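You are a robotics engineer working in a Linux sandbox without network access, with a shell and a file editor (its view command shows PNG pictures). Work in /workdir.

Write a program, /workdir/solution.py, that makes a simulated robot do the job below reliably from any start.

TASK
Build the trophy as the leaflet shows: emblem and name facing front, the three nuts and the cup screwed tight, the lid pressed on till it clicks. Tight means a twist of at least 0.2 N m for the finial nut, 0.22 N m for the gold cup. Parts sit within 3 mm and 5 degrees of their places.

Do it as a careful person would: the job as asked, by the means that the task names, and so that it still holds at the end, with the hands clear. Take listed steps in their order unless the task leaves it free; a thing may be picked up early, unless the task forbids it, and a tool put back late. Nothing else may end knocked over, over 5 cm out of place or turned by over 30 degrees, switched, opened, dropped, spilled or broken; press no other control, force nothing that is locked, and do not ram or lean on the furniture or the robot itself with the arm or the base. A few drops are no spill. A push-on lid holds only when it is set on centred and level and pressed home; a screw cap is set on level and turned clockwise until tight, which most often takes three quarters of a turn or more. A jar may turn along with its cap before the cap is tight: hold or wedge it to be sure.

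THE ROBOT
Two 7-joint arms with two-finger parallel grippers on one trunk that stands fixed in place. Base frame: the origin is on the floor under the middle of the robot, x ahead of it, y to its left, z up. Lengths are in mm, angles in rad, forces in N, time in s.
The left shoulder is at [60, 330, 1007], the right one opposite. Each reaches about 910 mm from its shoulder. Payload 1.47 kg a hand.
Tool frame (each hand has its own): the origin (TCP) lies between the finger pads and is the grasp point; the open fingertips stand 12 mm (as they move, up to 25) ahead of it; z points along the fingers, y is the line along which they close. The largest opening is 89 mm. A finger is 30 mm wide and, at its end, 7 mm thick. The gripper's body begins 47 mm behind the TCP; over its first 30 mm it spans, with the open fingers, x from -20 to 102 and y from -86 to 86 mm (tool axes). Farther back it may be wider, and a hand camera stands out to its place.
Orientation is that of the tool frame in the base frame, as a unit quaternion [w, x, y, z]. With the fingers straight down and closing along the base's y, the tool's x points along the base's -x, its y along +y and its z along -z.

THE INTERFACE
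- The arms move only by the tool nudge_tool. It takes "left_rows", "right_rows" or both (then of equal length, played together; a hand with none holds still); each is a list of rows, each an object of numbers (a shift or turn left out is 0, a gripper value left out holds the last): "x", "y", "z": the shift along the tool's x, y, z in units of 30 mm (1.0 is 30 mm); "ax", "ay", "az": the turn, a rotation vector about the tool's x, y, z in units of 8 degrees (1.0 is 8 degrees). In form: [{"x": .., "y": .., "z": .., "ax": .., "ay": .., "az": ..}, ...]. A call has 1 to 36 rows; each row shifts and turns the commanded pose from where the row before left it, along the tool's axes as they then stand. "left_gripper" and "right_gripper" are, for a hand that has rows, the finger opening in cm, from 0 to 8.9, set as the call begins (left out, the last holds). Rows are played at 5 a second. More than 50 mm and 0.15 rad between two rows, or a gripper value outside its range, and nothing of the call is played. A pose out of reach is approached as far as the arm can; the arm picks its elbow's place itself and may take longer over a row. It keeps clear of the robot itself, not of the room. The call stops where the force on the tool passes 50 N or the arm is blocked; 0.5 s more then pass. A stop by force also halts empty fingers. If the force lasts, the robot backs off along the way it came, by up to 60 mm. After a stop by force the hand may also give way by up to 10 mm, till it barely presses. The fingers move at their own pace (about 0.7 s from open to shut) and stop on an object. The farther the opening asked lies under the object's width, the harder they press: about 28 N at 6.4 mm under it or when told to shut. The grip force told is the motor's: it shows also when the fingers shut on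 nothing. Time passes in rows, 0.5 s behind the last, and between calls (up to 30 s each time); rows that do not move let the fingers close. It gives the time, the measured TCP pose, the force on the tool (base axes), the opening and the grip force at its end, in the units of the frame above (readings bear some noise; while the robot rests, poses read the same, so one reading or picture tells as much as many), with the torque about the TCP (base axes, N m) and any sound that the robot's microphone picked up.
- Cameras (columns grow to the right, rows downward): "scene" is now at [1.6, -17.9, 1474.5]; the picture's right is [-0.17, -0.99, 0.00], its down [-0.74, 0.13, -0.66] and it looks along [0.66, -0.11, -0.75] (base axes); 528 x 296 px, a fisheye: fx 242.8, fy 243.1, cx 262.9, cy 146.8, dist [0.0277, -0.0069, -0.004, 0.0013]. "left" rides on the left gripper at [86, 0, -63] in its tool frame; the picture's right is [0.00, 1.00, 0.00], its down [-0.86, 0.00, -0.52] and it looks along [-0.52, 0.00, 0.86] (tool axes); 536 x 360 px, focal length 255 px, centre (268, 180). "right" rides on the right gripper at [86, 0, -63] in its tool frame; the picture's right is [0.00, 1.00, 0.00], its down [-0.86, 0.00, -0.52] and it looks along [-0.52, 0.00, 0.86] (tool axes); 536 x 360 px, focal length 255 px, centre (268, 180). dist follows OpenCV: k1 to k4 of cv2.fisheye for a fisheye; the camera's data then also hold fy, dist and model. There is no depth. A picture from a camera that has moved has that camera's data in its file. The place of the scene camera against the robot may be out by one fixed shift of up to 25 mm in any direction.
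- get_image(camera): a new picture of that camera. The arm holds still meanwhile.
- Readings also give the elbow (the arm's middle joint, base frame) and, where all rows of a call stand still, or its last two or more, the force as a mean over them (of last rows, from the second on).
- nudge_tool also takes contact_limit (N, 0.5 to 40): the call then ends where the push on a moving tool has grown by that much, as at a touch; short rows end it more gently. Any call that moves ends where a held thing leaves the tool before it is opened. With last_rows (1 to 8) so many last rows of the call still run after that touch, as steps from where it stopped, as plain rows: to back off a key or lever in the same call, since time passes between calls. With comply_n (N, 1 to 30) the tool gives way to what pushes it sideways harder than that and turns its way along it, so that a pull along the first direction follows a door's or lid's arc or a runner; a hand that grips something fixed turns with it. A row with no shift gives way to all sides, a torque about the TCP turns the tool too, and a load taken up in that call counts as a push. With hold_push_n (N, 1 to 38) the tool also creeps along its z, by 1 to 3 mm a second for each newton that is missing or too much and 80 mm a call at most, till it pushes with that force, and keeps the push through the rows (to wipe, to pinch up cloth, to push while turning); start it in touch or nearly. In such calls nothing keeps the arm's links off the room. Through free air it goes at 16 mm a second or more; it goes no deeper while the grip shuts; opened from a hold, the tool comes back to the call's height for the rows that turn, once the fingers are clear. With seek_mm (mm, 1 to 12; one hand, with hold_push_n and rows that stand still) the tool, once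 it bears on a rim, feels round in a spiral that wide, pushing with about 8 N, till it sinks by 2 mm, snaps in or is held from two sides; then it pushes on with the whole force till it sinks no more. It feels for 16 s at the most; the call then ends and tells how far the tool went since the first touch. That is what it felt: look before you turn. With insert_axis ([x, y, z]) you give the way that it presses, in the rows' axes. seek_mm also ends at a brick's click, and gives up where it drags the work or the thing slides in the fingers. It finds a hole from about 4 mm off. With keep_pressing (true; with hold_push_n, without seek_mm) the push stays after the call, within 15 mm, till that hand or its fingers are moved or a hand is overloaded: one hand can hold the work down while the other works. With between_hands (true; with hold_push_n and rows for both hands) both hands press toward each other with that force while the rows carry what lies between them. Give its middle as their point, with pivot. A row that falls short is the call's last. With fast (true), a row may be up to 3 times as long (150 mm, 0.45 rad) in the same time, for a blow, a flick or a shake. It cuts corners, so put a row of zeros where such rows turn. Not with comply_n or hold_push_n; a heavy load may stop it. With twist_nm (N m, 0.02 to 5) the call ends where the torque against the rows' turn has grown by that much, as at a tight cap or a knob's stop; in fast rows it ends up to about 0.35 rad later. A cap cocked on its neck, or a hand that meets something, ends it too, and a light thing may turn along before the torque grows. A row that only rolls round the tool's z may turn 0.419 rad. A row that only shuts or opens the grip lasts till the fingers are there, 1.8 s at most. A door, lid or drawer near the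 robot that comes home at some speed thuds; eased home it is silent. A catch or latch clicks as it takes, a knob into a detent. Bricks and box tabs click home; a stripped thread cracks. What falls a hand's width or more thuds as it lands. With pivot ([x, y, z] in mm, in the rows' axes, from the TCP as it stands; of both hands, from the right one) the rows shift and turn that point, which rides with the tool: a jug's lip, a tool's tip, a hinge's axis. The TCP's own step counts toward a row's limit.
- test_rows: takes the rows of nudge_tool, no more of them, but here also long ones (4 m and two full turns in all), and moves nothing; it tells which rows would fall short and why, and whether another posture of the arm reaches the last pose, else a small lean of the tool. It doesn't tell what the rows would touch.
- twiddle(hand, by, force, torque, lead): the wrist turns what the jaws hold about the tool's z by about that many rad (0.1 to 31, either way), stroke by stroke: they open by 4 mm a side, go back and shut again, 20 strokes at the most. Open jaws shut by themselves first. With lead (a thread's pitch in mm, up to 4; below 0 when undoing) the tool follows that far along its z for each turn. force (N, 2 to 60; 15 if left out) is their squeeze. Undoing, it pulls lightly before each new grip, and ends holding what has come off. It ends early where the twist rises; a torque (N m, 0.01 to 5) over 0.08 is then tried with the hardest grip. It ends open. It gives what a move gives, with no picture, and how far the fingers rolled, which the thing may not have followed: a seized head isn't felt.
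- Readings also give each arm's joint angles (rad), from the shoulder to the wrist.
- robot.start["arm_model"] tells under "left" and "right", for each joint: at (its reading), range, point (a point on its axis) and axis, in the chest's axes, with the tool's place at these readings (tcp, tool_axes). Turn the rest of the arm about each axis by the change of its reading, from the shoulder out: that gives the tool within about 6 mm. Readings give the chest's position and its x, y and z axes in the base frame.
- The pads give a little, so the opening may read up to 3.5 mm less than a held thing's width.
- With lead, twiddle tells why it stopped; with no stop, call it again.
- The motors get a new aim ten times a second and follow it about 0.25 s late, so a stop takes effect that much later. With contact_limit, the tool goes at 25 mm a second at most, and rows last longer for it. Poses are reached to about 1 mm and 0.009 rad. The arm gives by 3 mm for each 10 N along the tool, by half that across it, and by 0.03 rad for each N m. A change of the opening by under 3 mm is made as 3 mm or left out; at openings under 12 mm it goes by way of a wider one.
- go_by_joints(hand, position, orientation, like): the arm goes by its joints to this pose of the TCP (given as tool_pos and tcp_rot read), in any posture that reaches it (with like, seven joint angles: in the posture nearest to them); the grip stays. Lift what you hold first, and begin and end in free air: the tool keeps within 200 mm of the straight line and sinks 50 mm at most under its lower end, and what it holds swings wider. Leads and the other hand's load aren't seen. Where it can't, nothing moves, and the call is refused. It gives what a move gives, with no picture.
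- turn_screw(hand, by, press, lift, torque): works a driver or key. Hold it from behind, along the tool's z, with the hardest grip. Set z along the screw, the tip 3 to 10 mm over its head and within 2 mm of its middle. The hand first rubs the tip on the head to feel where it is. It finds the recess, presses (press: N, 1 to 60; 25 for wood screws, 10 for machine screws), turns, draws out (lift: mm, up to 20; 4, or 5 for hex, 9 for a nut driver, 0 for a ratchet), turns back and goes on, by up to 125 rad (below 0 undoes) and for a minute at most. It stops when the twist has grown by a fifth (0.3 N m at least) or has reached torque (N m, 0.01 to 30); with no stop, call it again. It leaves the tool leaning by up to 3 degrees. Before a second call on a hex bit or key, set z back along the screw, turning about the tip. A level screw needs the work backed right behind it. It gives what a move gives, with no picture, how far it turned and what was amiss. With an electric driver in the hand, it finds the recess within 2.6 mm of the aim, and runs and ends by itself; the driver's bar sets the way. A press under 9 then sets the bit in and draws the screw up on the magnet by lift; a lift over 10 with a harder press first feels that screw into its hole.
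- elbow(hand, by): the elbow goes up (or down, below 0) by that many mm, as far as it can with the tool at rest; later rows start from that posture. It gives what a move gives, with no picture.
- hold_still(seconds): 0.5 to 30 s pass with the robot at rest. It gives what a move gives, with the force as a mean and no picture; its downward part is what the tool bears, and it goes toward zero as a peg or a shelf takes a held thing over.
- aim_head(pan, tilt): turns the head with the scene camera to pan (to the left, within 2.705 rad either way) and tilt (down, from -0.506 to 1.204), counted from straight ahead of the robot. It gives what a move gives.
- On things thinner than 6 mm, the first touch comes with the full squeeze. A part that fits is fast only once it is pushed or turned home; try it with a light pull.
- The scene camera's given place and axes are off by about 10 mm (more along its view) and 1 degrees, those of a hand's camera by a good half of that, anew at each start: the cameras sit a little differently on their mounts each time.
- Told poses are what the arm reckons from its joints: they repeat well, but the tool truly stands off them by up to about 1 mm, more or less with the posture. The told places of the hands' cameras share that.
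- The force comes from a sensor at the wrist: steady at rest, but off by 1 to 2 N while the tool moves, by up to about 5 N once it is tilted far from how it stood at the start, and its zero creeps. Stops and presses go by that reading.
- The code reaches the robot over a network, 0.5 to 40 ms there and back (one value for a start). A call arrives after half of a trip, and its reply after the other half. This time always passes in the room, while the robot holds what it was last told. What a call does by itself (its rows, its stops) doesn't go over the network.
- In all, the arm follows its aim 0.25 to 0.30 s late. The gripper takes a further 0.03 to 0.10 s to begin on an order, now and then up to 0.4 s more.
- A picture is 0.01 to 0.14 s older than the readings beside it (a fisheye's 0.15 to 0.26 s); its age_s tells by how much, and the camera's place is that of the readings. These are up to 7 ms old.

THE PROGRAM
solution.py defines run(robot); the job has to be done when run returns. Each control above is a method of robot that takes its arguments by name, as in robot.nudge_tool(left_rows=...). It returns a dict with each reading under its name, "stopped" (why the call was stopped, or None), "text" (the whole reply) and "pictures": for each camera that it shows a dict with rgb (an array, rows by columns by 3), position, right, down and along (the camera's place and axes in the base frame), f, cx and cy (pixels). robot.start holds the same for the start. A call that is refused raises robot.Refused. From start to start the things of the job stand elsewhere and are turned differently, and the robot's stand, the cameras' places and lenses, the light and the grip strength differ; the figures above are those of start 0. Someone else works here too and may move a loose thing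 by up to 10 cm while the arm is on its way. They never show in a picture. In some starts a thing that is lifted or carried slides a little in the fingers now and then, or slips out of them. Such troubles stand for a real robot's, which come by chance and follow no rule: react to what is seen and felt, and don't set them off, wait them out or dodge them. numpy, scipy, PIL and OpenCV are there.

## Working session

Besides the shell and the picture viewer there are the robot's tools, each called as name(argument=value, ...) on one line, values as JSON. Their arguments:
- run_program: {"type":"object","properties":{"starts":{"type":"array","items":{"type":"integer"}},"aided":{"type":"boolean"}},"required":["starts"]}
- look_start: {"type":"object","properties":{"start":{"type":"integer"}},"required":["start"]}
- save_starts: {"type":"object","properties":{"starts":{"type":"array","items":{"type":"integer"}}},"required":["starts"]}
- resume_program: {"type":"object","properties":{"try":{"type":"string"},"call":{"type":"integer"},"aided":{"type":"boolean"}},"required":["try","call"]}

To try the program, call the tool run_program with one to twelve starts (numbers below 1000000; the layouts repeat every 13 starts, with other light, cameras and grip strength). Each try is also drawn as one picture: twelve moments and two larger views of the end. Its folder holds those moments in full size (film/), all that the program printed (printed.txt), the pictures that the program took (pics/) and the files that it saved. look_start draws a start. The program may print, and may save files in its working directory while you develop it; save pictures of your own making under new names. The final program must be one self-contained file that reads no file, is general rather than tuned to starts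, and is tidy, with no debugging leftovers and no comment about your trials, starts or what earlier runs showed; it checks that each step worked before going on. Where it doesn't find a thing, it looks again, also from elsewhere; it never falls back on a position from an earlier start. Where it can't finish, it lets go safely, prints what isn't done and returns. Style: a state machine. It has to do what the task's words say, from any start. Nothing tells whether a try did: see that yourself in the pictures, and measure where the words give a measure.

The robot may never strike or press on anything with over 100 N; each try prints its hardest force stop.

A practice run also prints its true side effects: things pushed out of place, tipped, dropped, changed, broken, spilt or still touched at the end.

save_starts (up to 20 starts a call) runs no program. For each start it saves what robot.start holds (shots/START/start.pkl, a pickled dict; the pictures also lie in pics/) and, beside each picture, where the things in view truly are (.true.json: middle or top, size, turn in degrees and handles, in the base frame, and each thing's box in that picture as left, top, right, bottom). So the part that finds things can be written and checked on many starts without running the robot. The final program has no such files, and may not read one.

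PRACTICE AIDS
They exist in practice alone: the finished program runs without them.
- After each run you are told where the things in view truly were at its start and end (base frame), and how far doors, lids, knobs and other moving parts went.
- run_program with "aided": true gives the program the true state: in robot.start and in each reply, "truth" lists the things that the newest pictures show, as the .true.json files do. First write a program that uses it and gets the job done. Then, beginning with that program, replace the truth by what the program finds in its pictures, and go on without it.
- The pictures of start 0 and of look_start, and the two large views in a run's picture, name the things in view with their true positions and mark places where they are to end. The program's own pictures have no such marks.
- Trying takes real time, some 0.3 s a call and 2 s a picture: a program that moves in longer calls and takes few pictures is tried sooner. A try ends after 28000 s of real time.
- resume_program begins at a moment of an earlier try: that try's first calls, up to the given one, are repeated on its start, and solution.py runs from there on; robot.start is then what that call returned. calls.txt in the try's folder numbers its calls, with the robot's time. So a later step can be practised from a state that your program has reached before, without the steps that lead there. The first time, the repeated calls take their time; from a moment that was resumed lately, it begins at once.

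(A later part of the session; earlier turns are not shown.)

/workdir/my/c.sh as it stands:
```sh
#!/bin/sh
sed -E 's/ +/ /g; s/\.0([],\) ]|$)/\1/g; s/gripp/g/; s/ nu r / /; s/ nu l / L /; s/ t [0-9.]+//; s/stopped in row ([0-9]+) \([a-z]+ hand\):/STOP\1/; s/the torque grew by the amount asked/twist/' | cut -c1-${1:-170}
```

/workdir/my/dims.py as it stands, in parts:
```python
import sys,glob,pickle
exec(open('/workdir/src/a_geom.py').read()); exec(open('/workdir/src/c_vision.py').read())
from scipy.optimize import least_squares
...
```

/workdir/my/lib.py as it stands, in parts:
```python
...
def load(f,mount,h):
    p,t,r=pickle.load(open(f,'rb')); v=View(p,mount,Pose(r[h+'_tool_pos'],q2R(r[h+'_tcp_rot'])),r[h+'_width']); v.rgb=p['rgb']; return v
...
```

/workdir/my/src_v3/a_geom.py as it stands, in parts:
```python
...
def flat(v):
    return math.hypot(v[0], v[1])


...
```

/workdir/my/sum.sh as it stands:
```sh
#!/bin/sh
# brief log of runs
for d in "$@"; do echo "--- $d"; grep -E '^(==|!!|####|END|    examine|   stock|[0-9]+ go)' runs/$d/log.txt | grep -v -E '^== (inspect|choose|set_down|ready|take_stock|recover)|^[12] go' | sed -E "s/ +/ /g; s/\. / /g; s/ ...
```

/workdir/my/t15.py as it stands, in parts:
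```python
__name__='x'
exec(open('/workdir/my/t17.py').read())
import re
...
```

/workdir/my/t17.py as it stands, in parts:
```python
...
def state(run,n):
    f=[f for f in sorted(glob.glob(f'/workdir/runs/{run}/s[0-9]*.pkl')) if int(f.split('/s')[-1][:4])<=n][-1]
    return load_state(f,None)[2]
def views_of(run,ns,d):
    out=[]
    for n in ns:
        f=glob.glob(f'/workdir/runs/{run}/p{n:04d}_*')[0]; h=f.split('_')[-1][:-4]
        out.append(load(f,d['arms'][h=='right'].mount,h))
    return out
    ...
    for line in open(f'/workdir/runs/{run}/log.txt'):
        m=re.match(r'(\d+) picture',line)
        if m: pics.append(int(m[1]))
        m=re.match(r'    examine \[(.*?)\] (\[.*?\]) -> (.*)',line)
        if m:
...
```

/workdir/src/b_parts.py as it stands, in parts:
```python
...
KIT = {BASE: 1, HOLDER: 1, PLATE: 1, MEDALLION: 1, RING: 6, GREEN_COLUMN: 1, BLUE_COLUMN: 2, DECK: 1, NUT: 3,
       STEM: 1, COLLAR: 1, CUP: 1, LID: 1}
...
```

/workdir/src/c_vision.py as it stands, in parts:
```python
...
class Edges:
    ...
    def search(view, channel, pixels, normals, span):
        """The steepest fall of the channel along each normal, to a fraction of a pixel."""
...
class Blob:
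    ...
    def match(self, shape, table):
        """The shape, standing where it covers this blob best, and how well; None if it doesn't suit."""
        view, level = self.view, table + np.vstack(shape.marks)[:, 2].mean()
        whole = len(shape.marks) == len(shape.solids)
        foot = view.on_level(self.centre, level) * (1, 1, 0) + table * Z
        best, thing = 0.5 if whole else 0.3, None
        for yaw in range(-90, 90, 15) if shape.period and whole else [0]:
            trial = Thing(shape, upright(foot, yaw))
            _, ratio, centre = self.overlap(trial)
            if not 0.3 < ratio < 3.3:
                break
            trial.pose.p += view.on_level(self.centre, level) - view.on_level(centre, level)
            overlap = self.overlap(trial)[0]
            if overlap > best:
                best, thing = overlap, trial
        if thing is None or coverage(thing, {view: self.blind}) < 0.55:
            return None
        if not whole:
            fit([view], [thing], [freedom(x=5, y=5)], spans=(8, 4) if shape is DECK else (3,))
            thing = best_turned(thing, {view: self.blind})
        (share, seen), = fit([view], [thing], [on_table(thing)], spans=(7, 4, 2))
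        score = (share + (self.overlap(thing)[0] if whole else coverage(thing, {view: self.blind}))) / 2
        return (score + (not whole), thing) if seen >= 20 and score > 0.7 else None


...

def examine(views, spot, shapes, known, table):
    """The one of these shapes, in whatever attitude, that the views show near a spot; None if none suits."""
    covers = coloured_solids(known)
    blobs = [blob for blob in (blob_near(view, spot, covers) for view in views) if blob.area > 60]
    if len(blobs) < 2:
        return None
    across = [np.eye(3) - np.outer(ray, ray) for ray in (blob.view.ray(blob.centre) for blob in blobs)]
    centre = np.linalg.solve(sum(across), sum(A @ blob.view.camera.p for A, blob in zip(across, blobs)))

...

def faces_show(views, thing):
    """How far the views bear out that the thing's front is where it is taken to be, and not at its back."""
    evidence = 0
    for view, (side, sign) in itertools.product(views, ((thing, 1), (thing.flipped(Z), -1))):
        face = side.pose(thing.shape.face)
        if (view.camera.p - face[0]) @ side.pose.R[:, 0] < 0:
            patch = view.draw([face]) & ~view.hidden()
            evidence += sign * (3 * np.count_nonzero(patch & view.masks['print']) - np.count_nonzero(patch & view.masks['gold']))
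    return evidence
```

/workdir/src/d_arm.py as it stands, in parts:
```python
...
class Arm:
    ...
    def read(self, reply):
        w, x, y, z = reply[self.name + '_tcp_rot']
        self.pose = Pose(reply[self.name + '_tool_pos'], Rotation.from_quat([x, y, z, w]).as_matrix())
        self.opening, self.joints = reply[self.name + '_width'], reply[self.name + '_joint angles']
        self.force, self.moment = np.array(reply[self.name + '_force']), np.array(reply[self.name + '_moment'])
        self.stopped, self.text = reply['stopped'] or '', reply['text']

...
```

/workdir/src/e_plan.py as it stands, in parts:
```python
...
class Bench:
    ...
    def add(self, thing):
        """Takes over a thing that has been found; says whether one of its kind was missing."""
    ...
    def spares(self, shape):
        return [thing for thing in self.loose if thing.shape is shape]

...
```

```bash
cd /workdir && sed -n '/^== fetch \[17\]/,$p' runs/029_start25/log.txt | grep -v -E 'picture' | awk '/gripp=8.9/ && !/out of reach|stopped/ && ++k>9 {next} {print}' | head -50 | my/c.sh 200
```

```text
== fetch [17] right cup [ 813.3 -404.1 773. ] lean 0 top>0 yaw 19 | w 60.8 az -26 tilt 16 -> [ 741. -285.] az -5 tilt 16 lean 0 hold [-19.2 0. 71.8] 
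414 rows=14 g=7.88 > [812.7, -403.2, 869.3] F [-0.3, 0.1, -0.6] Mz 0.02 w 78.8 
 shows cup 0.83/192 at [ 813.7 -404.7 773. ] yaw 18.7 lean 0 moved [ 0.4 -0.5 0. ] 
416 rows=2 > [812.8, -403.3, 854.3] F [-0.1, 0.1, -0.5] Mz 0.02 w 78.8 
417 rows=9 conta=5 > [812.9, -403.4, 814.5] F [-0.3, 0.1, -0.6] Mz 0.02 w 78.8 
418 rows=1 g=5.28 > [813.6, -403.6, 814.8] F [-0.6, 0.5, -0.6] Mz 0.03 w 58.7 
419 rows=3 > [813.3, -403.9, 853.7] F [-0.1, 0, -1.9] Mz 0.02 w 58.7 
== set_down [17] 
420 rows=6 > [740.6, -285.4, 869.9] F [-0.3, 0, -1.6] Mz 0.03 w 58.7 
 check_hold cup 0.78/157 at [ 740. -285.1 826.3] yaw 40 lean 1.1 moved [-1.2 0.1 -1.8] 
422 rows=3 > [740.5, -285.5, 840] F [-0.5, 0.2, -1.7] Mz 0.01 w 58.7 
423 rows=12 conta=4 > [741.1, -285.1, 814.8] F [-0.1, 0, -0.5] Mz 0.01 w 58.7 TOUCH12
424 rows=1 g=7.88 > [741, -285.1, 814.7] F [-0.1, 0.1, -0.5] Mz 0.01 w 78.5 
425 rows=4 > [740.4, -285.2, 869.6] F [0, 0.3, -0.8] Mz 0.01 w 78.5 
426 rows=15 g=8.9 > [737.9, -296.9, 873] F [-0.4, -0.1, -0.4] Mz 0.02 w 88.3 
428 rows=16 g=8.9 > [740.4, -284.5, 873.7] F [-0.1, -0.1, -0.6] Mz 0.02 w 88.3 
430 rows=16 g=8.9 > [735.6, -272.9, 872] F [-0.5, 0.2, -0.7] Mz 0.01 w 88.3 
 examine [ 742. -285. 773.] ['cup'] -> None 
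!! TROUBLE the cup is not where it was set down
== recover [17] 
432 rows=1 g=8.9 > [735.8, -273.2, 872.6] F [-0.1, -0.3, -0.7] Mz 0.02 w 88.3 
== take_stock [17] 
433 rows=18 g=8.9 > [719.7, -399, 1009.9] F [-0.2, 0.1, -0.5] Mz 0 w 88.3 
435 rows=9 g=8.9 > [719.9, -140, 1010.1] F [-0.3, 0.1, -0.5] Mz 0.01 w 88.3 
437 rows=10 g=8.9 > [640.5, -230.6, 930.8] F [-0.4, -0.3, -0.4] Mz -0.01 w 88.3 
439 rows=21 g=8.9 > [640.1, -260.1, 930.1] F [-0.3, 0.1, -0.6] Mz 0.03 w 88.3 
441 rows=10 g=8.9 > [779.6, -280.8, 929.3] F [-0.3, -0.2, -0.5] Mz 0.03 w 88.3 
445 rows=9 > [589.7, -520.2, 1019.6] F [-0.5, 0.1, -0.7] Mz 0.02 w 88.3 
 examine [843. 370. 755.] ['cup'] -> None 
 examine [828. 162. 761.] ['cup'] -> None 
470 L rows=17 > [589.8, 520.2, 1019.2] F [-0.3, 0.2, -0.8] Mz 0 w 88.7 
 examine [ 736. -286. 753.] ['cup'] -> cup [ 741.5 -284.9 773. ] lean 0 top>0 yaw 40 [('gold cup', [741, -285, 773], -50, 0)]
 stock 740 3 fallen [] missing []
== inspect [17] 
== choose [17] real 2564
 locate deck 0.70/192 at [635.5 -54.2 897. ] yaw -0.3 lean 0 moved [ 0.1 -0. 0. ] [([635, -54, 897], -90, 0)]
== fetch [17] right cup [ 741.5 -284.9 773. ] lean 0 top>0 yaw 40 | w 60.8 az 100 tilt 0 -> cup 
479 rows=11 g=7.88 > [741.5, -283.9, 860.3] F [0, -0.4, -0.9] Mz 0.02 w 78.5 
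 shows cup 0.87/201 at [ 741.5 -285.1 773. ] yaw 39.7 lean 0 moved [-0. -0.1 0. ] [([741, -285, 773], -50, 0)]
481 rows=1 > [741.9, -284.8, 846.5] F [0, -0.4, 0] Mz 0.02 w 78.5 
482 rows=9 conta=5 > [741.2, -284.5, 805.3] F [-0.3, -0.1, -0.4] Mz 0.02 w 78.5 
483 rows=1 g=5.28 > [740.9, -284.4, 805.4] F [-0.3, 0.1, 0] Mz 0.02 w 60.8 
484 rows=3 > [741.5, -284.7, 844.4] F [0, 0, -1.7] Mz 0.02 w 60.8 
== offer [17] 
485 rows=15 > [635.2, -53.7, 1010.6] F [-0.2, -0.3, -1.5] Mz 0.02 w 60.8 
 check_hold cup 0.74/174 at [635.5 -55. 977.5] yaw 33.6 lean 0.3 moved [ 0.1 -0.8 -0.7] [([636, -55, 978], -56, 0)]
487 rows=1 > [635, -52.9, 1004.7] F [-0.1, -0.3, -1.6] Mz 0.02 w 60.8 
488 rows=1 > [635, -52.9, 1004.2] F [-0.2, -0.3, -1.6] Mz 0.02 w 60.8 
489 rows=1 > [635.1, -54, 1004.1] F [0, -0.2, -1.7] Mz 0.02 w 60.8 
== start_thread [17] 
```

```bash
cd /workdir && cat > my/tr.py <<'E'
import pickle,glob,sys
run,a,b=sys.argv[1],int(sys.argv[2]),int(sys.argv[3]); names=sys.argv[4:] or ['trophy deck','gold cup']
last=None
for f in sorted(glob.glob(f'/workdir/runs/{run}/p[0-9]*.pkl')):
    n=int(f.split('/p')[-1][:4])
    if a<=n<=b:
        p,t,r=pickle.load(open(f,'rb')); o=[(o['name'][-4:],[int(x) for x in o['centre']],int(o['yaw']),o['tilt']) for o in t or [] if o['name'] in names]
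        if o and o!=last: print(n,f.split('_')[-1][0],o); last=o
E
python3 my/tr.py 029_start18 570 815; echo; sed -n '/^== start_thread \[17\]/,$p' runs/029_start25/log.txt | grep -v -E 'picture' | sed -n '18,48p' | my/c.sh 200; python3 my/tr.py 029_start25 486 700
```

```text
573 r [('deck', [636, -53, 897], -90, 0), (' cup', [741, -302, 829], 170, 0)]
579 r [('deck', [636, -53, 897], -90, 0), (' cup', [741, -299, 773], 170, 0)]
591 r [('deck', [636, -53, 897], -90, 0), (' cup', [637, -54, 977], 124, 0)]
649 r [('deck', [636, -53, 897], -90, 0)]
696 l [('deck', [636, -53, 897], -90, 0), (' cup', [636, -53, 956], 91, 0)]
707 r [('deck', [636, -53, 897], -90, 0), (' cup', [636, -53, 956], -169, 0)]
709 r [('deck', [572, -79, 897], -129, 0), (' cup', [572, -79, 957], -36, 0)]
711 r [('deck', [572, -79, 897], -129, 0), (' cup', [572, -79, 957], 51, 0)]
713 r [('deck', [572, -79, 897], -129, 0), (' cup', [572, -79, 957], -85, 0)]
715 r [('deck', [572, -79, 897], -129, 0), (' cup', [572, -79, 956], 148, 0)]
718 l [('deck', [572, -79, 897], -129, 0), (' cup', [572, -79, 956], 146, 0)]
729 l [('deck', [572, -79, 897], -129, 0)]
731 l [('deck', [572, -79, 897], -129, 0), (' cup', [572, -79, 956], 146, 0)]
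740 r [('deck', [572, -79, 897], -129, 0)]
742 r [('deck', [572, -79, 897], -129, 0), (' cup', [572, -79, 956], 146, 0)]
744 r [('deck', [572, -79, 897], -129, 0)]
755 r [('deck', [564, -80, 897], -129, 3)]
757 r [('deck', [572, -79, 897], -129, 0), (' cup', [572, -79, 956], 87, 0)]
762 r [('deck', [578, -77, 897], -126, 0)]
764 r [('deck', [578, -77, 897], -126, 0), (' cup', [578, -77, 956], 48, 0)]
766 r [('deck', [578, -77, 897], -126, 0)]
791 l [('deck', [549, -79, 898], -125, 11)]
793 l [('deck', [578, -77, 897], -126, 0)]
796 r [('deck', [573, -78, 897], -126, 2), (' cup', [571, -78, 957], 145, 2)]
799 r [('deck', [571, -78, 897], -126, 3), (' cup', [568, -79, 957], 145, 3)]
801 r [('deck', [578, -77, 897], -126, 0), (' cup', [578, -77, 956], 50, 0)]
803 r [('deck', [577, -77, 897], -126, 0), (' cup', [577, -77, 956], 13, 0)]
805 r [('deck', [568, -101, 902], -153, 12), (' cup', [556, -101, 960], -56, 12)]
807 r [('deck', [508, -95, 891], -135, 22), (' cup', [485, -95, 945], -44, 22)]
810 l [('deck', [268, -646, 78], -35, 94), (' cup', [235, -694, 74], -175, 94)]

505 rows=13 g=7.78 > [636, -53.9, 989.2] F [-0.1, -0.1, -0.4] Mz 0.02 w 78.1 
506 rows=11 twist=0.13 g=4.08 > [634.3, -54.9, 988.6] F [-5.5, -4.9, 2.3] Mz 0.04 w 60.8 
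507 rows=13 g=7.78 > [635.5, -53, 989.4] F [0.1, -0.1, -0.3] Mz 0.02 w 78.1 
508 rows=11 twist=0.13 g=4.08 > [635.1, -52.2, 987.9] F [-0.1, 0.8, 0.1] Mz 0.07 w 58.7 STOP11 twist
== tighten [17] 
509 rows=1 g=6.88 > [635.4, -53.7, 987.4] F [-0.1, -0.3, -0.5] Mz 0.02 w 69.2 
510 rows=1 g=4.08 > [635, -53.5, 987.5] F [0.5, 0.4, -0.3] Mz 0.06 w 58.7 
511 rows=23 twist=0.1 > [635.4, -54, 987.2] F [1.4, 0.2, -0.5] Mz 0.07 w 58.7 
512 rows=1 > [635.4, -54, 987.2] F [-0.1, 0.6, -0.3] Mz 0.03 w 58.7 
513 rows=1 > [635.4, -54, 987.2] F [-0.6, -0.3, -0.1] Mz -0.01 w 58.7 
514 rows=1 > [635.4, -54, 987.2] F [-1, -2.7, -1] Mz -0.03 w 58.7 
515 rows=1 > [635.4, -54, 987.2] F [0.4, 0.4, -0.4] Mz 0.02 w 58.7 
516 rows=1 > [635.4, -54, 987.2] F [4.1, -0.2, -0.8] Mz 0.05 w 58.7 
517 rows=1 > [635.4, -54, 987.2] F [4.6, 1, -0.8] Mz 0.07 w 58.7 
518 rows=1 > [635.4, -54, 987.2] F [4.8, 0.8, -0.6] Mz 0.07 w 58.7 
519 rows=1 > [635.3, -54, 987.2] F [5.5, 2.7, -0.3] Mz 0.07 w 58.7 
520 rows=1 > [635.3, -54, 987.2] F [8.2, 3, -0.6] Mz 0.02 w 58.7 
521 rows=1 > [635.2, -54, 987.2] F [8.2, 3, -0.6] Mz 0.02 w 58.7 
522 rows=1 > [635, -54, 987.3] F [8.9, 5, 1.3] Mz 0.02 w 58.7 
523 rows=1 > [635, -54.1, 987.3] F [8.9, 4.9, 1.3] Mz 0.04 w 58.7 
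524 rows=1 > [634.5, -54, 987.4] F [9, 4.7, 0.9] Mz 0.07 w 58.7 
525 rows=1 > [634.3, -54, 987.4] F [9.1, 4.9, 0.9] Mz 0.07 w 58.7 
526 rows=1 > [634, -54, 987.5] F [9.1, 6.7, 1] Mz 0.02 w 58.7 
527 rows=1 > [633.9, -54.1, 987.4] F [9.1, 6.6, 1.2] Mz 0.07 w 58.7 
528 rows=1 > [633.7, -54.1, 987.5] F [9.4, 6.9, 2.3] Mz 0.07 w 58.7 
529 rows=1 > [633.4, -54.2, 987.6] F [9.5, 6.9, 2.6] Mz 0.07 w 58.7 
530 rows=1 > [632.4, -54.7, 988.1] F [9.5, 8.1, 2.9] Mz 0.02 w 58.7 
531 rows=1 > [632.4, -54.8, 988.1] F [9.6, 8.1, 2.7] Mz 0.02 w 58.7 
532 rows=1 > [632.4, -54.8, 988] F [9.6, 8.1, 2.8] Mz 0.02 w 58.7 
533 rows=1 > [631.9, -54.7, 988.2] F [10, 8.2, 4.1] Mz 0.04 w 58.7 
534 rows=1 > [631.6, -55.1, 988.3] F [10.1, 8.5, 3.6] Mz 0.02 w 58.7 
486 r [('deck', [635, -54, 897], -90, 0), (' cup', [636, -55, 978], -56, 0)]
548 r [('deck', [629, -313, 819], 61, 91)]
550 r [('deck', [629, -313, 819], 61, 91), (' cup', [627, -372, 818], 176, 91)]
554 r [('deck', [629, -313, 819], 61, 91)]
578 r [('deck', [599, -249, 819], 50, 91), (' cup', [593, -308, 818], 173, 91)]
582 r [('deck', [599, -249, 819], 50, 91)]
606 r [('deck', [599, -249, 819], 50, 91), (' cup', [593, -308, 818], 173, 91)]
614 r [('deck', [542, -290, 820], 23, 91)]
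618 r [('deck', [542, -290, 820], 23, 91), (' cup', [510, -339, 818], 147, 91)]
620 r [('deck', [542, -290, 820], 23, 91)]
640 r [('deck', [542, -290, 820], 23, 91), (' cup', [510, -339, 818], 147, 91)]
642 r [('deck', [557, -290, 820], 29, 91)]
644 r [('deck', [557, -290, 820], 29, 91), (' cup', [530, -342, 818], 152, 91)]
646 r [('deck', [545, -245, 822], -31, 90)]
648 r [('deck', [510, -174, 817], 34, 92)]
650 r [('deck', [464, -164, 753], 37, 118), (' cup', [423, -196, 726], 122, 118)]
652 r [('deck', [494, -94, 157], 136, 0)]
690 r [('deck', [494, -94, 157], 136, 0), (' cup', [494, -94, 216], 61, 0)]
692 r [('deck', [494, -94, 157], 136, 0)]
```

```bash
cd /workdir && sed -n '/^== start_thread \[17\]/,$p' runs/029_start32/log.txt | grep -v -E 'picture' | sed -n '1,62p' | awk 'NR<32 || NR%4==0 || NR>54' | my/c.sh 200; python3 my/tr.py 029_start32 450 800
```

```text
== start_thread [17] 
523 rows=17 conta=4 > [632.7, -53.4, 995] F [-4.3, -0.9, -1.4] Mz -0.01 w 60.8 stops so far: 1, the hardest at 50 N TOUCH13
524 rows=1 > [632.8, -53.4, 995] F [-5.3, -1.2, 0.3] Mz 0 w 60.8 stops so far: 1, the hardest at 50 N
525 rows=12 > [632.2, -52.1, 993.8] F [-5.9, 0.3, 0.4] Mz 0.03 w 60.8 stops so far: 1, the hardest at 50 N
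526 rows=1 > [632.2, -52.1, 993.9] F [-4.4, 1.4, -7.9] Mz 0.03 w 60.8 stops so far: 1, the hardest at 50 N
527 rows=1 > [632.2, -52.1, 993.8] F [-5.2, 1, -2.6] Mz 0.03 w 60.8 stops so far: 1, the hardest at 50 N
== wind [17] 
528 rows=13 g=7.78 > [633.5, -52.7, 995.2] F [-0.8, 1, -0.8] Mz 0 w 78 stops so far: 1, the hardest at 50 N
529 rows=11 twist=0.13 g=4.08 > [631.5, -54.3, 994.8] F [-9.4, -2.8, 0.2] Mz 0.04 w 60.8 stops so far: 1, the hardest at 50 N
530 rows=13 g=7.78 > [633.1, -52.8, 996] F [-0.3, 1.2, -0.5] Mz -0.01 w 78 stops so far: 1, the hardest at 50 N
531 rows=11 twist=0.13 g=4.08 > [631.3, -53.8, 993.9] F [-9.5, -2.6, 0.1] Mz 0.05 w 60.8 stops so far: 1, the hardest at 50 N
532 rows=13 g=7.78 > [633.4, -53, 995.7] F [-0.6, 0.8, -0.5] Mz 0 w 78 stops so far: 1, the hardest at 50 N
533 rows=11 twist=0.13 g=4.08 > [631.4, -53.9, 993] F [-8.8, -2.4, -0.2] Mz 0.04 w 60.8 stops so far: 1, the hardest at 50 N
534 rows=13 g=7.78 > [633.3, -53.4, 993.2] F [-0.4, 1.2, -1.3] Mz -0.02 w 78 stops so far: 1, the hardest at 50 N
535 rows=11 twist=0.13 g=4.08 > [631.2, -53.8, 992.5] F [-9, -2.6, -0.1] Mz 0.05 w 60.8 stops so far: 1, the hardest at 50 N
536 rows=13 g=7.78 > [632.7, -52.4, 992.1] F [-0.8, 1.2, -0.9] Mz -0.01 w 78 stops so far: 1, the hardest at 50 N
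537 rows=11 twist=0.13 g=4.08 > [631.2, -53.8, 991.8] F [-8.8, -2, 0.3] Mz 0.02 w 60.8 stops so far: 1, the hardest at 50 N
538 rows=13 g=7.78 > [633.6, -52.7, 991.5] F [-0.2, 1.2, -1.2] Mz -0.01 w 78 stops so far: 1, the hardest at 50 N
539 rows=11 twist=0.13 g=4.08 > [631.3, -54.1, 990.7] F [-8.9, -1.8, -0.6] Mz 0.03 w 60.8 stops so far: 1, the hardest at 50 N
540 rows=13 g=7.78 > [633.1, -52.8, 991] F [-0.3, 1.4, -1.2] Mz -0.01 w 78 stops so far: 1, the hardest at 50 N
541 rows=11 twist=0.13 g=4.08 > [632.7, -53.5, 989.9] F [0.4, 2.1, -0.6] Mz -0.05 w 58.9 stops so far: 1, the hardest at 50 N STOP9 twist
== tighten [17] 
542 rows=1 g=6.88 > [632.6, -53.8, 991] F [-0.8, 1, -0.7] Mz 0 w 68.4 stops so far: 1, the hardest at 50 N
543 rows=1 g=4.08 > [632.6, -53.7, 991.1] F [0.6, 1.8, -0.6] Mz 0.01 w 58.9 stops so far: 1, the hardest at 50 N
544 rows=23 twist=0.1 > [631.6, -54.1, 990.9] F [-6.3, -2.4, -0.4] Mz -0.04 w 58.9 stops so far: 1, the hardest at 50 N
545 rows=1 > [631.6, -54, 990.9] F [-7.1, -2.5, 0.7] Mz 0.04 w 58.9 stops so far: 1, the hardest at 50 N
546 rows=1 > [631.7, -54, 990.9] F [-7.5, -2.9, -0.4] Mz 0.04 w 58.9 stops so far: 1, the hardest at 50 N
547 rows=1 > [631.6, -54, 990.9] F [-7.6, -3.2, 0.7] Mz 0.05 w 58.9 stops so far: 1, the hardest at 50 N
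548 rows=1 > [631.7, -54, 990.9] F [-8, -3.5, -0.1] Mz 0.04 w 58.9 stops so far: 1, the hardest at 50 N
549 rows=1 > [631.6, -53.9, 990.9] F [-7.6, -3.3, 0] Mz 0.04 w 58.9 stops so far: 1, the hardest at 50 N
550 rows=1 > [631.5, -53.9, 990.9] F [-6.5, -3.2, 0.1] Mz 0.04 w 58.9 stops so far: 1, the hardest at 50 N
551 rows=1 > [631.6, -53.9, 990.9] F [-7.7, -2.9, -0.5] Mz 0.05 w 58.9 stops so far: 1, the hardest at 50 N
555 rows=1 > [631.4, -53.8, 990.8] F [-6.4, -2.1, -0.5] Mz 0.05 w 58.9 stops so far: 1, the hardest at 50 N
559 rows=1 > [631.3, -53.7, 990.8] F [-5.4, -2.5, -0.2] Mz 0.02 w 58.9 stops so far: 1, the hardest at 50 N
563 rows=1 > [631.2, -53.7, 990.8] F [-6, -2.6, -0.1] Mz 0.04 w 58.9 stops so far: 1, the hardest at 50 N
567 rows=1 > [631.2, -53.6, 990.7] F [-4.8, -1.3, 0.1] Mz 0.04 w 58.9 stops so far: 1, the hardest at 50 N
571 rows=1 > [631.2, -53.2, 990.7] F [-4.5, -2, -0.8] Mz 0.06 w 58.9 stops so far: 1, the hardest at 50 N
574 rows=1 > [631.3, -53, 990.7] F [-3.8, -2.5, -0.1] Mz 0.58 w 58.9 stops so far: 1, the hardest at 50 N
575 rows=1 g=7.78 > [631.3, -52.9, 990.7] F [-0.3, 1.3, -0.5] Mz 0 w 77.2 stops so far: 1, the hardest at 50 N
576 rows=2 > [632.3, -53.7, 1012.4] F [-0.7, 0.8, -0.7] Mz 0 w 77.2 stops so far: 1, the hardest at 50 N
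!! TROUBLE the cup is not screwed down tight
== recover [17] 
577 rows=1 g=8.72 > [632.4, -53.8, 1012.4] F [-0.7, 1, -0.6] Mz 0 w 87.2 stops so far: 1, the hardest at 50 N
== take_stock [17] 
578 rows=19 g=8.9 > [719.9, -399.7, 1008.3] F [-0.7, 0.9, -0.8] Mz -0.06 w 87.2 stops so far: 1, the hardest at 50 N
461 r [('deck', [631, -53, 897], -89, 0)]
579 r [('deck', [632, -53, 897], -89, 0)]
637 r [('deck', [633, -54, 897], -88, 0)]
639 r [('deck', [499, -37, 887], -119, 15)]
642 l [('deck', [643, 424, 79], -88, 91)]
685 r [('deck', [643, 424, 79], -88, 91), (' cup', [643, 483, 78], 180, 91)]
```

```bash
cd /workdir && cat > my/cup.py <<'E'
import re,sys,glob
for run in sys.argv[1:]:
    L=open(f'/workdir/runs/{run}/log.txt').read()
    for m in re.finditer(r'== start_thread \[17\](.*?)(== inspect|!! TR)',L,re.S):
        out=[]
        for l in m[1].split('\n'):
            if l.startswith('=='): out.append('|'+l[3:7])
            g=re.search(r'nu r rows=(\d+)(.*?) > \[.*?, .*?, (.*?)\] F \[(.*?), (.*?), .*?\] Mz (\S+) w (\S+)',l)
            if g:
                st=re.search(r'stopped in row (\d+)',l)
                if 'twist' in g[2]: out.append('%s%s(w%s Mz%s)'%('S',st and '!'+st[1] or '',g[7][:-2],g[6]) if st or g[1]!='11' else 's'+g[7][1:])
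                elif '|tigh' in out and g[1]=='1' and 'grip' not in g[2]: out.append(g[6].replace('0.','.'))
                elif int(g[1])>5 and len(out)==0 and 'conta' not in g[2]: out.append('first%s'%g[1])
        print(run[-7:],' '.join(out)[:260])
E
python3 my/cup.py $(cd runs; ls -d 029_*) 024_start26; for s in 14 17 20 28 29 34 35 37; do python3 my/tr.py 029_start$s 400 900 'gold cup' | tail -1; done;  grep -h -B3 -A1 'passed its limit' runs/029_start14/log.txt runs/029_start32/log.txt | my/c.sh 150; grep -h -B14 'passed its limit' runs/029_start14/log.txt runs/029_start32/log.txt | grep ==
```

```text
start14 first12 |wind s0.9 s0.9 s0.9 s0.9 s0.9 s0.9 s0.9 S!11(w60 Mz-0.25) |tigh S!2(w60 Mz-0.2) .18 .36
start17 first10 |wind s0.8 s0.8 s0.8 s0.8 s0.8 s0.8 s0.8 S!8(w60 Mz-0.18) |tigh S!2(w60 Mz-0.12) .18 .12 .29
start18 first10 |wind s0.8 s0.8 s0.8 s0.8 s0.8 s0.8 S!11(w59 Mz-0.05) |tigh S!2(w59 Mz-0.04) .02 .02 .0 -.03 .02 .01 .01 .04 .03 .03 .04 .03 .04 .0 .05 .03 .04 .01 -.03 .04 -.01 .05 .05 .01 .04 -.03 -.04 .04 .0 .04
start20 first10 |wind s0.8 s0.8 s0.8 s0.8 s0.8 s0.8 s0.8 S!9(w59 Mz-0.04) |tigh S!3(w59 Mz-0.1) .02 .09 .08 .25 .14 .34
start25 first10 |wind s0.8 s0.8 s0.8 s0.8 s0.8 s0.8 S!11(w58 Mz0.07) |tigh S(w58 Mz0.07) .03 -.01 -.03 .02 .05 .07 .07 .07 .02 .02 .02 .04 .07 .07 .02 .07 .07 .07 .02 .02 .02 .04 .02 .02 .04 .02 .0 .01 .06 .04
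start28 first10 |wind s0.8 s0.8 s0.8 s0.8 s0.8 s0.5 s0.5 S!5(w60 Mz0.03) |tigh S!6(w60 Mz-0.02) -.03 .32
start29 first12 |wind s0.7 s0.7 s0.7 s0.7 s0.7 s0.7 s0.7 S!6(w60 Mz-0.25) |tigh S!2(w60 Mz-0.18) .34
start32 first12 |wind s0.8 s0.8 s0.8 s0.8 s0.8 s0.8 S!9(w58 Mz-0.05) |tigh S(w58 Mz-0.04) .04 .04 .05 .04 .04 .04 .05 -.02 .05 .04 .05 -.01 .04 .04 .02 .04 .04 .04 .04 .01 .05 .05 .04 -.04 .05 .05 .06 .07 .07 .58
start34 first10 |wind s0.9 s0.9 s0.9 s0.9 s0.9 s0.9 s0.9 S!9(w58 Mz-0.1) |tigh S!3(w58 Mz-0.18) .24 .22 .22 .36
start35 first10 |wind s0.7 s0.7 s0.7 s0.7 s0.7 s0.7 s0.7 S!8(w60 Mz-0.13) |tigh S!2(w60 Mz-0.23) .24 .25 .21 .32
start37 first12 |wind s0.7 s0.7 s0.7 s0.7 s0.7 s0.7 s0.7 S!6(w60 Mz-0.29) |tigh S!2(w59 Mz-0.22) .65
start26 first10 |wind s0.7 s0.7 s0.7 s0.7 s0.7 s0.7 S!11(w60 Mz-0.01) |tigh -.03 .03 -.05 .03 -.06 -.01 .04 -.06 -.03 .03 .02 -.04 .03 -.04 -.06 .03 -.01 .03 .02 -.02 -.01 -.04 .01 .66
435 r [(' cup', [742, -285, 773], -70, 0)]
504 r [(' cup', [742, -270, 773], -30, 0)]
579 r [(' cup', [632, -54, 956], 10, 0)]
524 r [(' cup', [711, -511, 773], -70, 0)]
511 r [(' cup', [636, -54, 956], 180, 0)]
560 rows=1 > [635.9, -54.4, 1030.3] F [-2.5, -4.2, 29.8] Mz 0.04 w 14.8 
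561 rows=1 > [635.4, -55.6, 1029.8] F [-0.8, -3.6, 33.3] Mz 0.02 w 15.1 
562 rows=1 > [635.3, -55.6, 1029.8] F [0.5, -3, 38.1] Mz 0.08 w 15.1 
563 rows=1 > [635.2, -55.3, 1025.9] F [-2.3, -1.1, 1.9] Mz 0 w 14.5 heard: snap stops so far: 1, the hardest at 62 N STOP1 the force on the tool passe
564 rows=1 > [635.9, -54.7, 1026] F [-5.9, -5.8, 2.7] Mz 0.01 w 14.5 stops so far: 1, the hardest at 62 N
--
434 rows=3 > [604.6, -3.8, 922.5] F [-0.4, 1.1, -0.7] Mz 0.01 w 25.6 
435 rows=1 > [604.2, -3.6, 916.2] F [-0.6, 0.5, -0.7] Mz 0.01 w 25.6 
== start_thread [14] 
436 rows=17 conta=4 > [602.7, -4.3, 909.4] F [-0.2, 2.1, -3.2] Mz 0.01 w 25.6 stops so far: 1, the hardest at 50 N STOP8 the force on the tool passed 
437 rows=1 > [603, -4.7, 909.9] F [-1.9, 2.9, -0.6] Mz 0 w 25.6 stops so far: 1, the hardest at 50 N
== press [18]  
== choose [14]  real 2603
== fetch [14] right nut [ 720.5 -173.8  753. ] lean 0 top>0 yaw 0 | w 25.7 az -45 tilt 0 -> left nut 
== offer [14]  
== start_thread [14]  
```

```bash
cd /workdir && sed -n '/^== fetch \[13\]/,$p' runs/029_start23/log.txt | grep -v -E 'picture|gripp=8.9|^== (rec|take|insp|choo)' | sed -n '2,75p' | sed -E 's/ Mz \S+//' | my/c.sh 165 | awk '!/> \[5(8|9)[0-9.]*, -?5(1|2)/' | head -62
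```

```text
485 rows=15 g=4.37 > [604.5, -407.8, 822.8] F [-0.2, -0.6, -0.1] w 43.1 
 shows nut 0.92/75 at [ 604.6 -407.5 753. ] yaw 0 lean 0 moved [-0.2 0.4 0. ] [([604, -406, 753], -11, 0)]
487 rows=1 > [604.2, -407.9, 807.4] F [0.2, -0.5, 0.2] w 43.1 
488 rows=8 conta=5 > [604.3, -407.1, 768.1] F [-0.3, -0.4, -0.2] w 43.1 
489 rows=1 g=1.77 > [604.3, -407.1, 769] F [-0.4, -0.5, 0] w 25.6 
490 rows=3 > [605, -407.8, 808] F [-0.6, -0.2, -0.4] w 25.6 
== offer [13] 
491 rows=28 > [607, -105.1, 925.2] F [-0.7, -0.4, -0.5] w 25.6 
492 rows=1 > [607.3, -105, 918.4] F [-0.5, -0.6, -0.3] w 25.6 
493 rows=1 > [606.8, -106, 917.8] F [-0.4, -0.8, 0] w 25.6 
== start_thread [13] 
494 rows=17 conta=4 > [606.7, -106.2, 906.6] F [-0.5, -0.9, -0.1] w 25.6 TOUCH13
495 rows=1 > [606.7, -106.2, 906.6] F [-1.1, -1.1, 2] w 25.6 
496 rows=12 > [606.1, -105.2, 905.8] F [-0.4, 0.5, 3.1] w 25.6 
497 rows=1 > [606.1, -105.2, 905.8] F [3, 0.9, -5.5] w 25.6 
498 rows=1 > [606.2, -105.2, 905.8] F [-0.3, -0.2, -0.3] w 25.6 
== wind [13] 
499 rows=16 g=3.37 > [606.4, -105.7, 905.3] F [-0.4, -0.5, -0.1] w 34.4 
500 rows=16 twist=0.13 g=0.57 > [606.3, -105.6, 904.3] F [-3.4, -1.9, 0.2] w 25.6 
501 rows=16 g=3.37 > [606.5, -105.6, 904.2] F [-0.7, -0.5, -0.2] w 33.6 
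502 rows=16 twist=0.13 g=0.57 > [606.3, -105.7, 903.4] F [-3.2, -1.5, 0.4] w 25.6 
503 rows=16 g=3.37 > [606.6, -105.4, 902.6] F [-0.3, -0.5, -0.1] w 33.6 
504 rows=16 twist=0.13 g=0.57 > [606.1, -105.3, 901.9] F [-0.3, -1, -0.1] w 26 
505 rows=16 g=3.37 > [606.8, -105.7, 901.8] F [-0.8, -0.8, -0.1] w 34 
506 rows=16 twist=0.13 g=0.57 > [606, -105.5, 901.1] F [-3.6, -2, 1.9] w 26 
507 rows=16 g=3.37 > [606.5, -105.8, 900] F [-0.7, -0.4, 0] w 34 
508 rows=16 twist=0.13 g=0.57 > [606.2, -105.2, 899.7] F [-1.1, -1.3, 1.8] w 26 
509 rows=16 g=3.37 > [606.6, -105.4, 898.1] F [-0.5, -0.6, -0.4] w 34 
510 rows=16 twist=0.13 g=0.57 > [606.1, -105, 898.5] F [-0.5, -0.8, 0.1] w 25.6 STOP10 twist
== tighten [13] 
511 tw r by=1 force=25 torqu=0.3 lead=1.25 > [606.3, -105.5, 898.5] F [-0.3, -0.5, 0] w 38.4 fingers rolled: 0.995 strokes: 1
512 tw r by=1 force=25 torqu=0.3 lead=1.25 > [606.1, -105.9, 898.5] F [-0.3, -0.6, 0.1] w 38 fingers rolled: 0.995 strokes: 1
513 tw r by=1 force=25 torqu=0.25 lead=1.25 > [605.6, -106.1, 898.5] F [-0.5, -0.6, 0.1] w 38.4 fingers rolled: 0.995 strokes: 1
514 tw r by=1 force=25 torqu=0.25 lead=1.25 > [606.3, -105.1, 898.6] F [-0.4, -0.5, 0.1] w 37.6 fingers rolled: 0.995 strokes: 2
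515 tw r by=1 force=25 torqu=0.22 lead=1.25 > [605.9, -105.6, 898.8] F [-0.5, -0.5, 0.3] w 38.8 fingers rolled: 0.995 strokes: 2
516 tw r by=1 force=25 torqu=0.22 lead=1.25 > [605.7, -106, 898.8] F [-0.6, -0.6, 0.1] w 39.1 fingers rolled: 0.995 strokes: 2
517 rows=1 g=3.57 > [605.7, -106, 898.8] F [-0.5, -0.6, 0] w 35.1 
518 rows=2 > [604.8, -106, 920.6] F [-0.4, -0.7, 0.1] w 35.1 
!! TROUBLE the right nut is not screwed down tight
519 rows=1 g=4.51 > [605, -105.9, 920.9] F [-0.5, -0.6, 0.2] w 45.2 
 examine [899. 259. 754.] ['nut'] -> nut [899.8 254.9 754.2] lean 85 top>-132 yaw -132 
 stock 740 7 fallen ['nut [899.8 254.9 754.2] lean 85 top>-132 yaw -132'] missing []
== fetch [13] left nut [899.8 254.9 754.2] lean 85 top>-132 yaw -132 | w 25.7 az 51 tilt 34 -> [740. 264.] az -100 tilt -20 lean 30 hold [-13. -0. 23.7] 
551 L rows=27 g=4.17 > [891.7, 265.4, 832.6] F [-0.2, 0.5, -0.2] w 41.6 
 shows nut 0.17/23 at [898.1 258.1 754.2] yaw -132 lean 84.8 moved [-1.6 3.3 0. ] 
!! TROUBLE the nut is not where it was
553 L rows=1 g=5.16 > [891.6, 265.5, 832.5] F [-0.2, 0.6, 0] w 51.7 
554 L rows=2 > [891.8, 266, 875.3] F [-0.1, 0.9, -0.3] w 51.7 
 examine [900. 260. 753.] ['nut'] -> nut [899.3 255. 756.5] lean 72 top>-134 yaw -134 
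 stock 740 7 fallen ['nut [899.3 255. 756.5] lean 72 top>-134 yaw -134'] missing []
== fetch [13] left nut [899.3 255. 756.5] lean 72 top>-134 yaw -134 | w 25.7 az -124 tilt -29 -> [ 602. -223.] az -20 tilt 20 lean 20 hold [10. 0. 23.7] 
587 L rows=8 g=4.17 > [891.6, 264.2, 832] F [-0.6, 0.7, 0.3] w 42 
 shows nut 0.16/81 at [900.6 255.6 756.5] yaw -136.8 lean 72 moved [1.7 0.2 0. ] 
!! TROUBLE the nut is not where it was
589 L rows=1 g=5.2 > [891.5, 265.2, 832.2] F [-0.2, 0.6, 0.2] w 52.1 
590 L rows=2 > [892.1, 264.4, 875] F [-0.6, 0.3, -0.1] w 52.1 
597 L rows=8 > [640.1, 230.2, 1120] F [-0.6, 0.3, 0.7] w 88.7 
 examine [900. 259. 753.] ['nut'] -> nut [899.8 254.9 754.8] lean 82 top>-132 yaw -132 
 stock 740 7 fallen ['nut [899.8 254.9 754.8] lean 82 top>-132 yaw -132'] missing []
== fetch [13] left nut [899.8 254.9 754.8] lean 82 top>-132 yaw -132 | w 25.7 az 52 tilt 31 -> [740. 264.] az -100 tilt -20 lean 30 hold [-13. -0. 23.7] 
625 L rows=27 g=4.17 > [893.1, 266.5, 832.1] F [-0.6, 0.9, -0.1] w 41.2 
 shows nut 0.13/23 at [897.6 257.4 754.8] yaw -132.7 lean 82 moved [-2.2 2.4 0. ] 
```

```bash
cd /workdir && for s in 28 34; do grep -B8 -A60 '!! TROUBLE the fingers missed' runs/029_start$s/log.txt | grep -v -E 'picture|gripp=8.9|^== (rec|take|insp|choo)' | awk '!/> \[5(8|9)[0-9.]*, -?5(1|2)/' | head -11 | my/c.sh 170; done; my/sum.sh 029_start23 | head -14 | cut -c1-150
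```

```text
== fetch [9] left ring [696. 239.8 745.9] lean 0 top>0 yaw 0 | w 35 az -15 tilt 8 -> upper right ring 
265 L rows=13 g=5.3 > [695.4, 239.6, 823.4] F [-0.2, -0.4, 0.4] Mz 0.01 w 52.8 
 shows ring 1.00/90 at [696.2 239.3 745.9] yaw 0 lean 0 moved [ 0.3 -0.4 0. ] [([696, 240, 746], -114, 0)]
267 L rows=2 > [695.2, 239.9, 807.3] F [0, -0.1, 0] Mz 0 w 52.8 
268 L rows=8 conta=5 > [695.7, 239.4, 768.2] F [0, -0.1, 0.3] Mz 0 w 52.8 
269 L rows=1 g=2.7 > [695.6, 239.4, 768.2] F [-0.1, -0.2, 0.1] Mz 0 w 26.8 
!! TROUBLE the fingers missed the ring
270 L rows=1 g=4.5 > [695.6, 239.4, 768.2] F [-0.1, -0.1, 0.2] Mz 0 w 44.9 
271 L rows=4 > [694.6, 239.9, 851.5] F [-0.2, -0.3, -0.7] Mz 0.01 w 44.9 
302 L rows=1 > [682.2, 293.4, 851.1] F [-0.4, -0.3, 0.1] Mz 0 w 88.8 
 examine [684. 294. 750.] ['ring'] -> ring [684.4 296.8 745.8] lean 0 top>0 yaw 0 [('gold ring', [684, 297, 746], -114, 0)]
== fetch [3] left ring [606.6 191.6 745.8] lean 0 top>0 yaw 0 | w 35 az -15 tilt 8 -> lower right ring 
162 L rows=12 g=5.3 > [606.4, 191.8, 822.5] F [0.2, 0.4, 0.3] Mz -0.03 w 52.7 
 shows ring 0.98/90 at [606.6 190.9 745.8] yaw 0 lean 0 moved [-0. -0.7 0. ] [([606, 191, 746], -97, 0)]
164 L rows=1 > [606.1, 190.9, 807.9] F [0.3, 0, 0.2] Mz -0.02 w 52.7 
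165 L rows=9 conta=5 > [605.8, 191.2, 768] F [0.1, 0.2, 0.1] Mz -0.02 w 52.7 
166 L rows=1 g=2.7 > [605.8, 191.2, 768] F [0.2, 0.2, 0.2] Mz -0.02 w 26.9 
!! TROUBLE the fingers missed the ring
167 L rows=1 g=4.5 > [605.8, 191.2, 768] F [0.1, 0.2, 0.1] Mz -0.02 w 44.7 
168 L rows=4 > [605, 190.5, 852.8] F [0.3, 0.3, -0.1] Mz -0.03 w 44.7 
197 L rows=1 > [627.7, 112.6, 850.6] F [0.3, 0.2, 0.1] Mz -0.01 w 88.4 
200 L rows=1 > [627.1, 98.8, 852.1] F [0.3, 0.3, 0.2] Mz -0.02 w 88.4 
--- 029_start23
 stock 740 20 fallen [] missing []
== fetch [0] right nut [ 586.1 -166.2 753 ] yaw 0 | w 25.7 az -45 tilt 40 -> [ 606 -405] az 60 tilt 40 lean 0 hold [-13.2 0 31.1] 
 examine [ 606 -404 754] ['nut'] -> nut [ 604.8 -407.4 753 ] yaw 0 [([604, -406, 753], -11, 0)]
== fetch [0] left ring [597.3 14.4 745.8] yaw 0 | w 35.0 az -45 tilt 0 -> [696 195] az -100 tilt 0 lean 0 hold [ 0 0 25.8] 
 examine [696 196 746] ['ring'] -> ring [696.4 195.9 745.8] yaw 0 [([696, 196, 746], -139, 0)]
== fetch [0] right nut [ 635.3 -180.4 753 ] yaw 0 | w 25.7 az 15 tilt 0 -> [ 651 -465] az -20 tilt 0 lean 0 hold [ 0 0 27.9] 
!! TROUBLE the nut left the fingers
== lose [0] 
 examine [ 647 -374 750] ['nut'] -> nut [ 646.7 -370 750.4] lean 134 top>83 yaw -97 [([646, -369, 750], 122, 130)]
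 stock 740 20 fallen ['nut [ 646.7 -370 750.4] lean 134 top>83 yaw -97'] missing []
== fetch [0] right nut [ 646.7 -370 750.4] lean 134 top>83 yaw -97 | w 25.7 az 94 tilt -15 -> [ 647 -472] az 60 tilt 80 lean 40 hold [-13 -0 23.7] 
!! TROUBLE the nut left the fingers
== lose [0] 
```

```bash
cd /workdir && cat > my/t18.py <<'E'
__name__='x'
exec(open('/workdir/my/t17.py').read())
import re,inspect
src=open('/workdir/src/c_vision.py').read(); a=src.index('def examine('); b=src.index('def faces_show')
exec(re.sub(r'    return thing if score.*', '    return score, thing', src[a:b]).replace('return None','return 0, None'))
for run in sys.argv[1:]:
    pics=[]; out=[]; seen=set()
    for line in open(f'/workdir/runs/{run}/log.txt'):
        m=re.match(r'(\d+) picture',line)
        if m: pics.append(int(m[1]))
        m=re.match(r'    examine \[(.*?)\] (\[.*?\]) -> (.*)',line)
        if m:
            spot=np.array(m[1].split(),float); key=tuple(np.round(spot/15))
            if key in seen or (m[3].startswith('None') and spot[0]<800 and 'cup' not in m[2]): continue
            seen.add(key); d=state(run,pics[-1]); b=d['bench']; shapes=[k for k in KIT if k.name in eval(m[2])]
            vs=views_of(run,pics[-3:],d)
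            known=[t for t in b.trophy+b.loose if not (t.shape in shapes and (b.spares(t.shape)==[t] or flat(t.middle-spot)<25))]
            sc,t=examine(vs,spot,shapes,known,740)
            out.append('%d:%s(%d,%d)%.2f%s'%(pics[-1],t.shape.name[:4] if t else '-',spot[0],spot[1],sc,'*' if spot[0]>815 else ''))
    print(run[2:].replace('start',''),' '.join(out))
E
timeout 560 python3 my/t18.py 029_start23 029_start25 029_start18 029_start14 029_start34 029_start35 028_start1 028_start2 027_start3 027_start1; cat > my/nut.py <<'E'
import re,sys
for run in sys.argv[1:]:
    L=open(f'/workdir/runs/{run}/log.txt').read(); res=[]
    for m in re.finditer(r'== wind \[1[234]\](.*?)(== inspect|!! TR)',L,re.S):
        n=len(re.findall('twist=',m[1])); st=re.findall(r'stopped in row (\d+)',m[1]); tw=re.findall(r'torqu=(\S+).*?rolled: (\S+)(.*)',m[1])
        res.append('%d!%s '%(n,st[0] if st else '')+','.join('%s/%s%s'%(a[1:],b[:4],'T' if 'torque asked' in c else 'r' if 'twist' in c else '') for a,b,c in tw))
    print(run[-2:],' | '.join(res))
E
python3 my/nut.py $(cd runs; ls -d 029_*)
```

```text
9_23 45:nut(606,-404)0.95 66:ring(696,196)0.94 110:nut(647,-374)0.94 151:nut(650,-387)0.96 170:nut(651,-465)0.94 247:gree(696,375)0.93 266:meda(697,466)0.82 550:nut(899,259)0.60*
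9_25 45:nut(681,-315)0.93 431:cup(742,-285)0.49 463:cup(843,370)-0.22* 469:cup(828,162)-0.12* 476:cup(736,-286)0.85 608:cup(665,-136)0.26 644:cup(630,-359)-0.37 650:cup(547,-234)-0.55 656:-(575,-301)0.00 696:cup(624,-343)-0.45
9_18 45:nut(696,-330)0.92 83:ring(592,-27)0.95 102:nut(606,-224)0.93 123:ring(697,465)0.91 219:ring(622,94)0.91 416:deck(781,-227)0.89 583:cup(741,-300)0.90 678:cup(847,397)-0.18* 684:cup(831,190)-0.13* 715:cup(570,-86)0.04 757:cup(625,-123)0.14 793:-(607,-56)0.00 807:cup(566,-83)0.04 981:cup(848,396)-0.20* 1050:cup(834,190)-0.10*
9_14 45:nut(666,-480)0.81 64:blue(621,255)0.85 301:ring(626,223)0.96 502:cup(712,-510)0.90
9_34 45:nut(651,-315)0.88 66:ring(682,480)0.81 202:ring(629,99)0.95 519:cup(711,-526)0.92 603:lid(674,-397)0.89
9_35 48:ring(697,405)0.93 67:nut(622,-346)0.94 85:nut(606,-420)0.94 103:nut(682,-450)0.95 361:deck(874,-249)0.95* 528:cup(711,-510)0.88
8_1 72:meda(609,496)0.95 93:meda(696,495)0.87 113:meda(697,495)0.90 157:deck(742,-259)0.91 205:name(926,195)0.20* 211:name(651,244)0.84 257:lid(685,-451)0.97 300:gree(708,316)0.93
8_2 70:gree(730,230)0.86 113:name(714,490)0.77 157:deck(721,-281)0.87 205:meda(697,268)0.89 223:meda(712,300)0.81 269:lid(561,-417)0.98
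7_3 69:stem(872,358)0.31* 75:stem(874,146)0.17* 163:meda(766,524)0.94 234:nut(606,-330)0.93 255:ring(695,181)0.93 274:nut(606,-434)0.93
7_1 64:name(925,196)0.27* 70:name(629,408)0.63 89:name(696,495)0.73 138:name(716,475)0.74 144:nut(938,292)0.21* 150:nut(912,5)0.09* 169:blue(622,255)0.81
14 7!13 .3/0.33T | 7!13 .3/0.80T | 7!14 .3/0.99,.3/0.55T
17 7!13 .3/0.01T | 7!14 .3/0.33T | 7!14 .3/0.01T
18 7!13 .3/0.33T | 7!13 .3/0.01T | 7!13 .3/0.01T
20 7!12 .3/0.15T | 7!14 .3/0.01T | 7!12 .3/0.99,.3/0.99,.25/0.01T
23 7!12 .3/0.15T | 6!10 .3/0.99,.3/0.99,.25/0.99,.25/0.99,.22/0.99,.22/0.99
25 7!13 .3/0.01T | 7!13 .3/0.01T | 7!14 .3/0.33T
28 7!13 .3/0.99,.3/0.99,.25/0.01T | 7!13 .3/0.99,.3/0.99,.25/0.27T | 7!14 .3/0.34T
29 7!14 .3/0.61T | 7!14 .3/0.15T | 7!14 .3/0.99,.3/0.99,.25/0.17T
32 7!8 .3/0.99,.3/0.99,.25/0.99,.25/0.52T | 7!10 .3/0.99,.3/0.15T | 7!14 .3/0.99,.3/0.97,.25/0.01T
34 7!13 .3/0.01T | 7!7 .3/0.99,.3/0.99,.25/0.17T | 7!13 .3/0.15T
35 7!12 .3/0.62T | 7!13 .3/0.99,.3/0.99,.25/0.01T | 7!14 .3/0.34T
37 7!12 .3/0.17T | 7!14 .3/0.01T | 7!14 .3/0.99,.3/0.99,.25/0.01T
```

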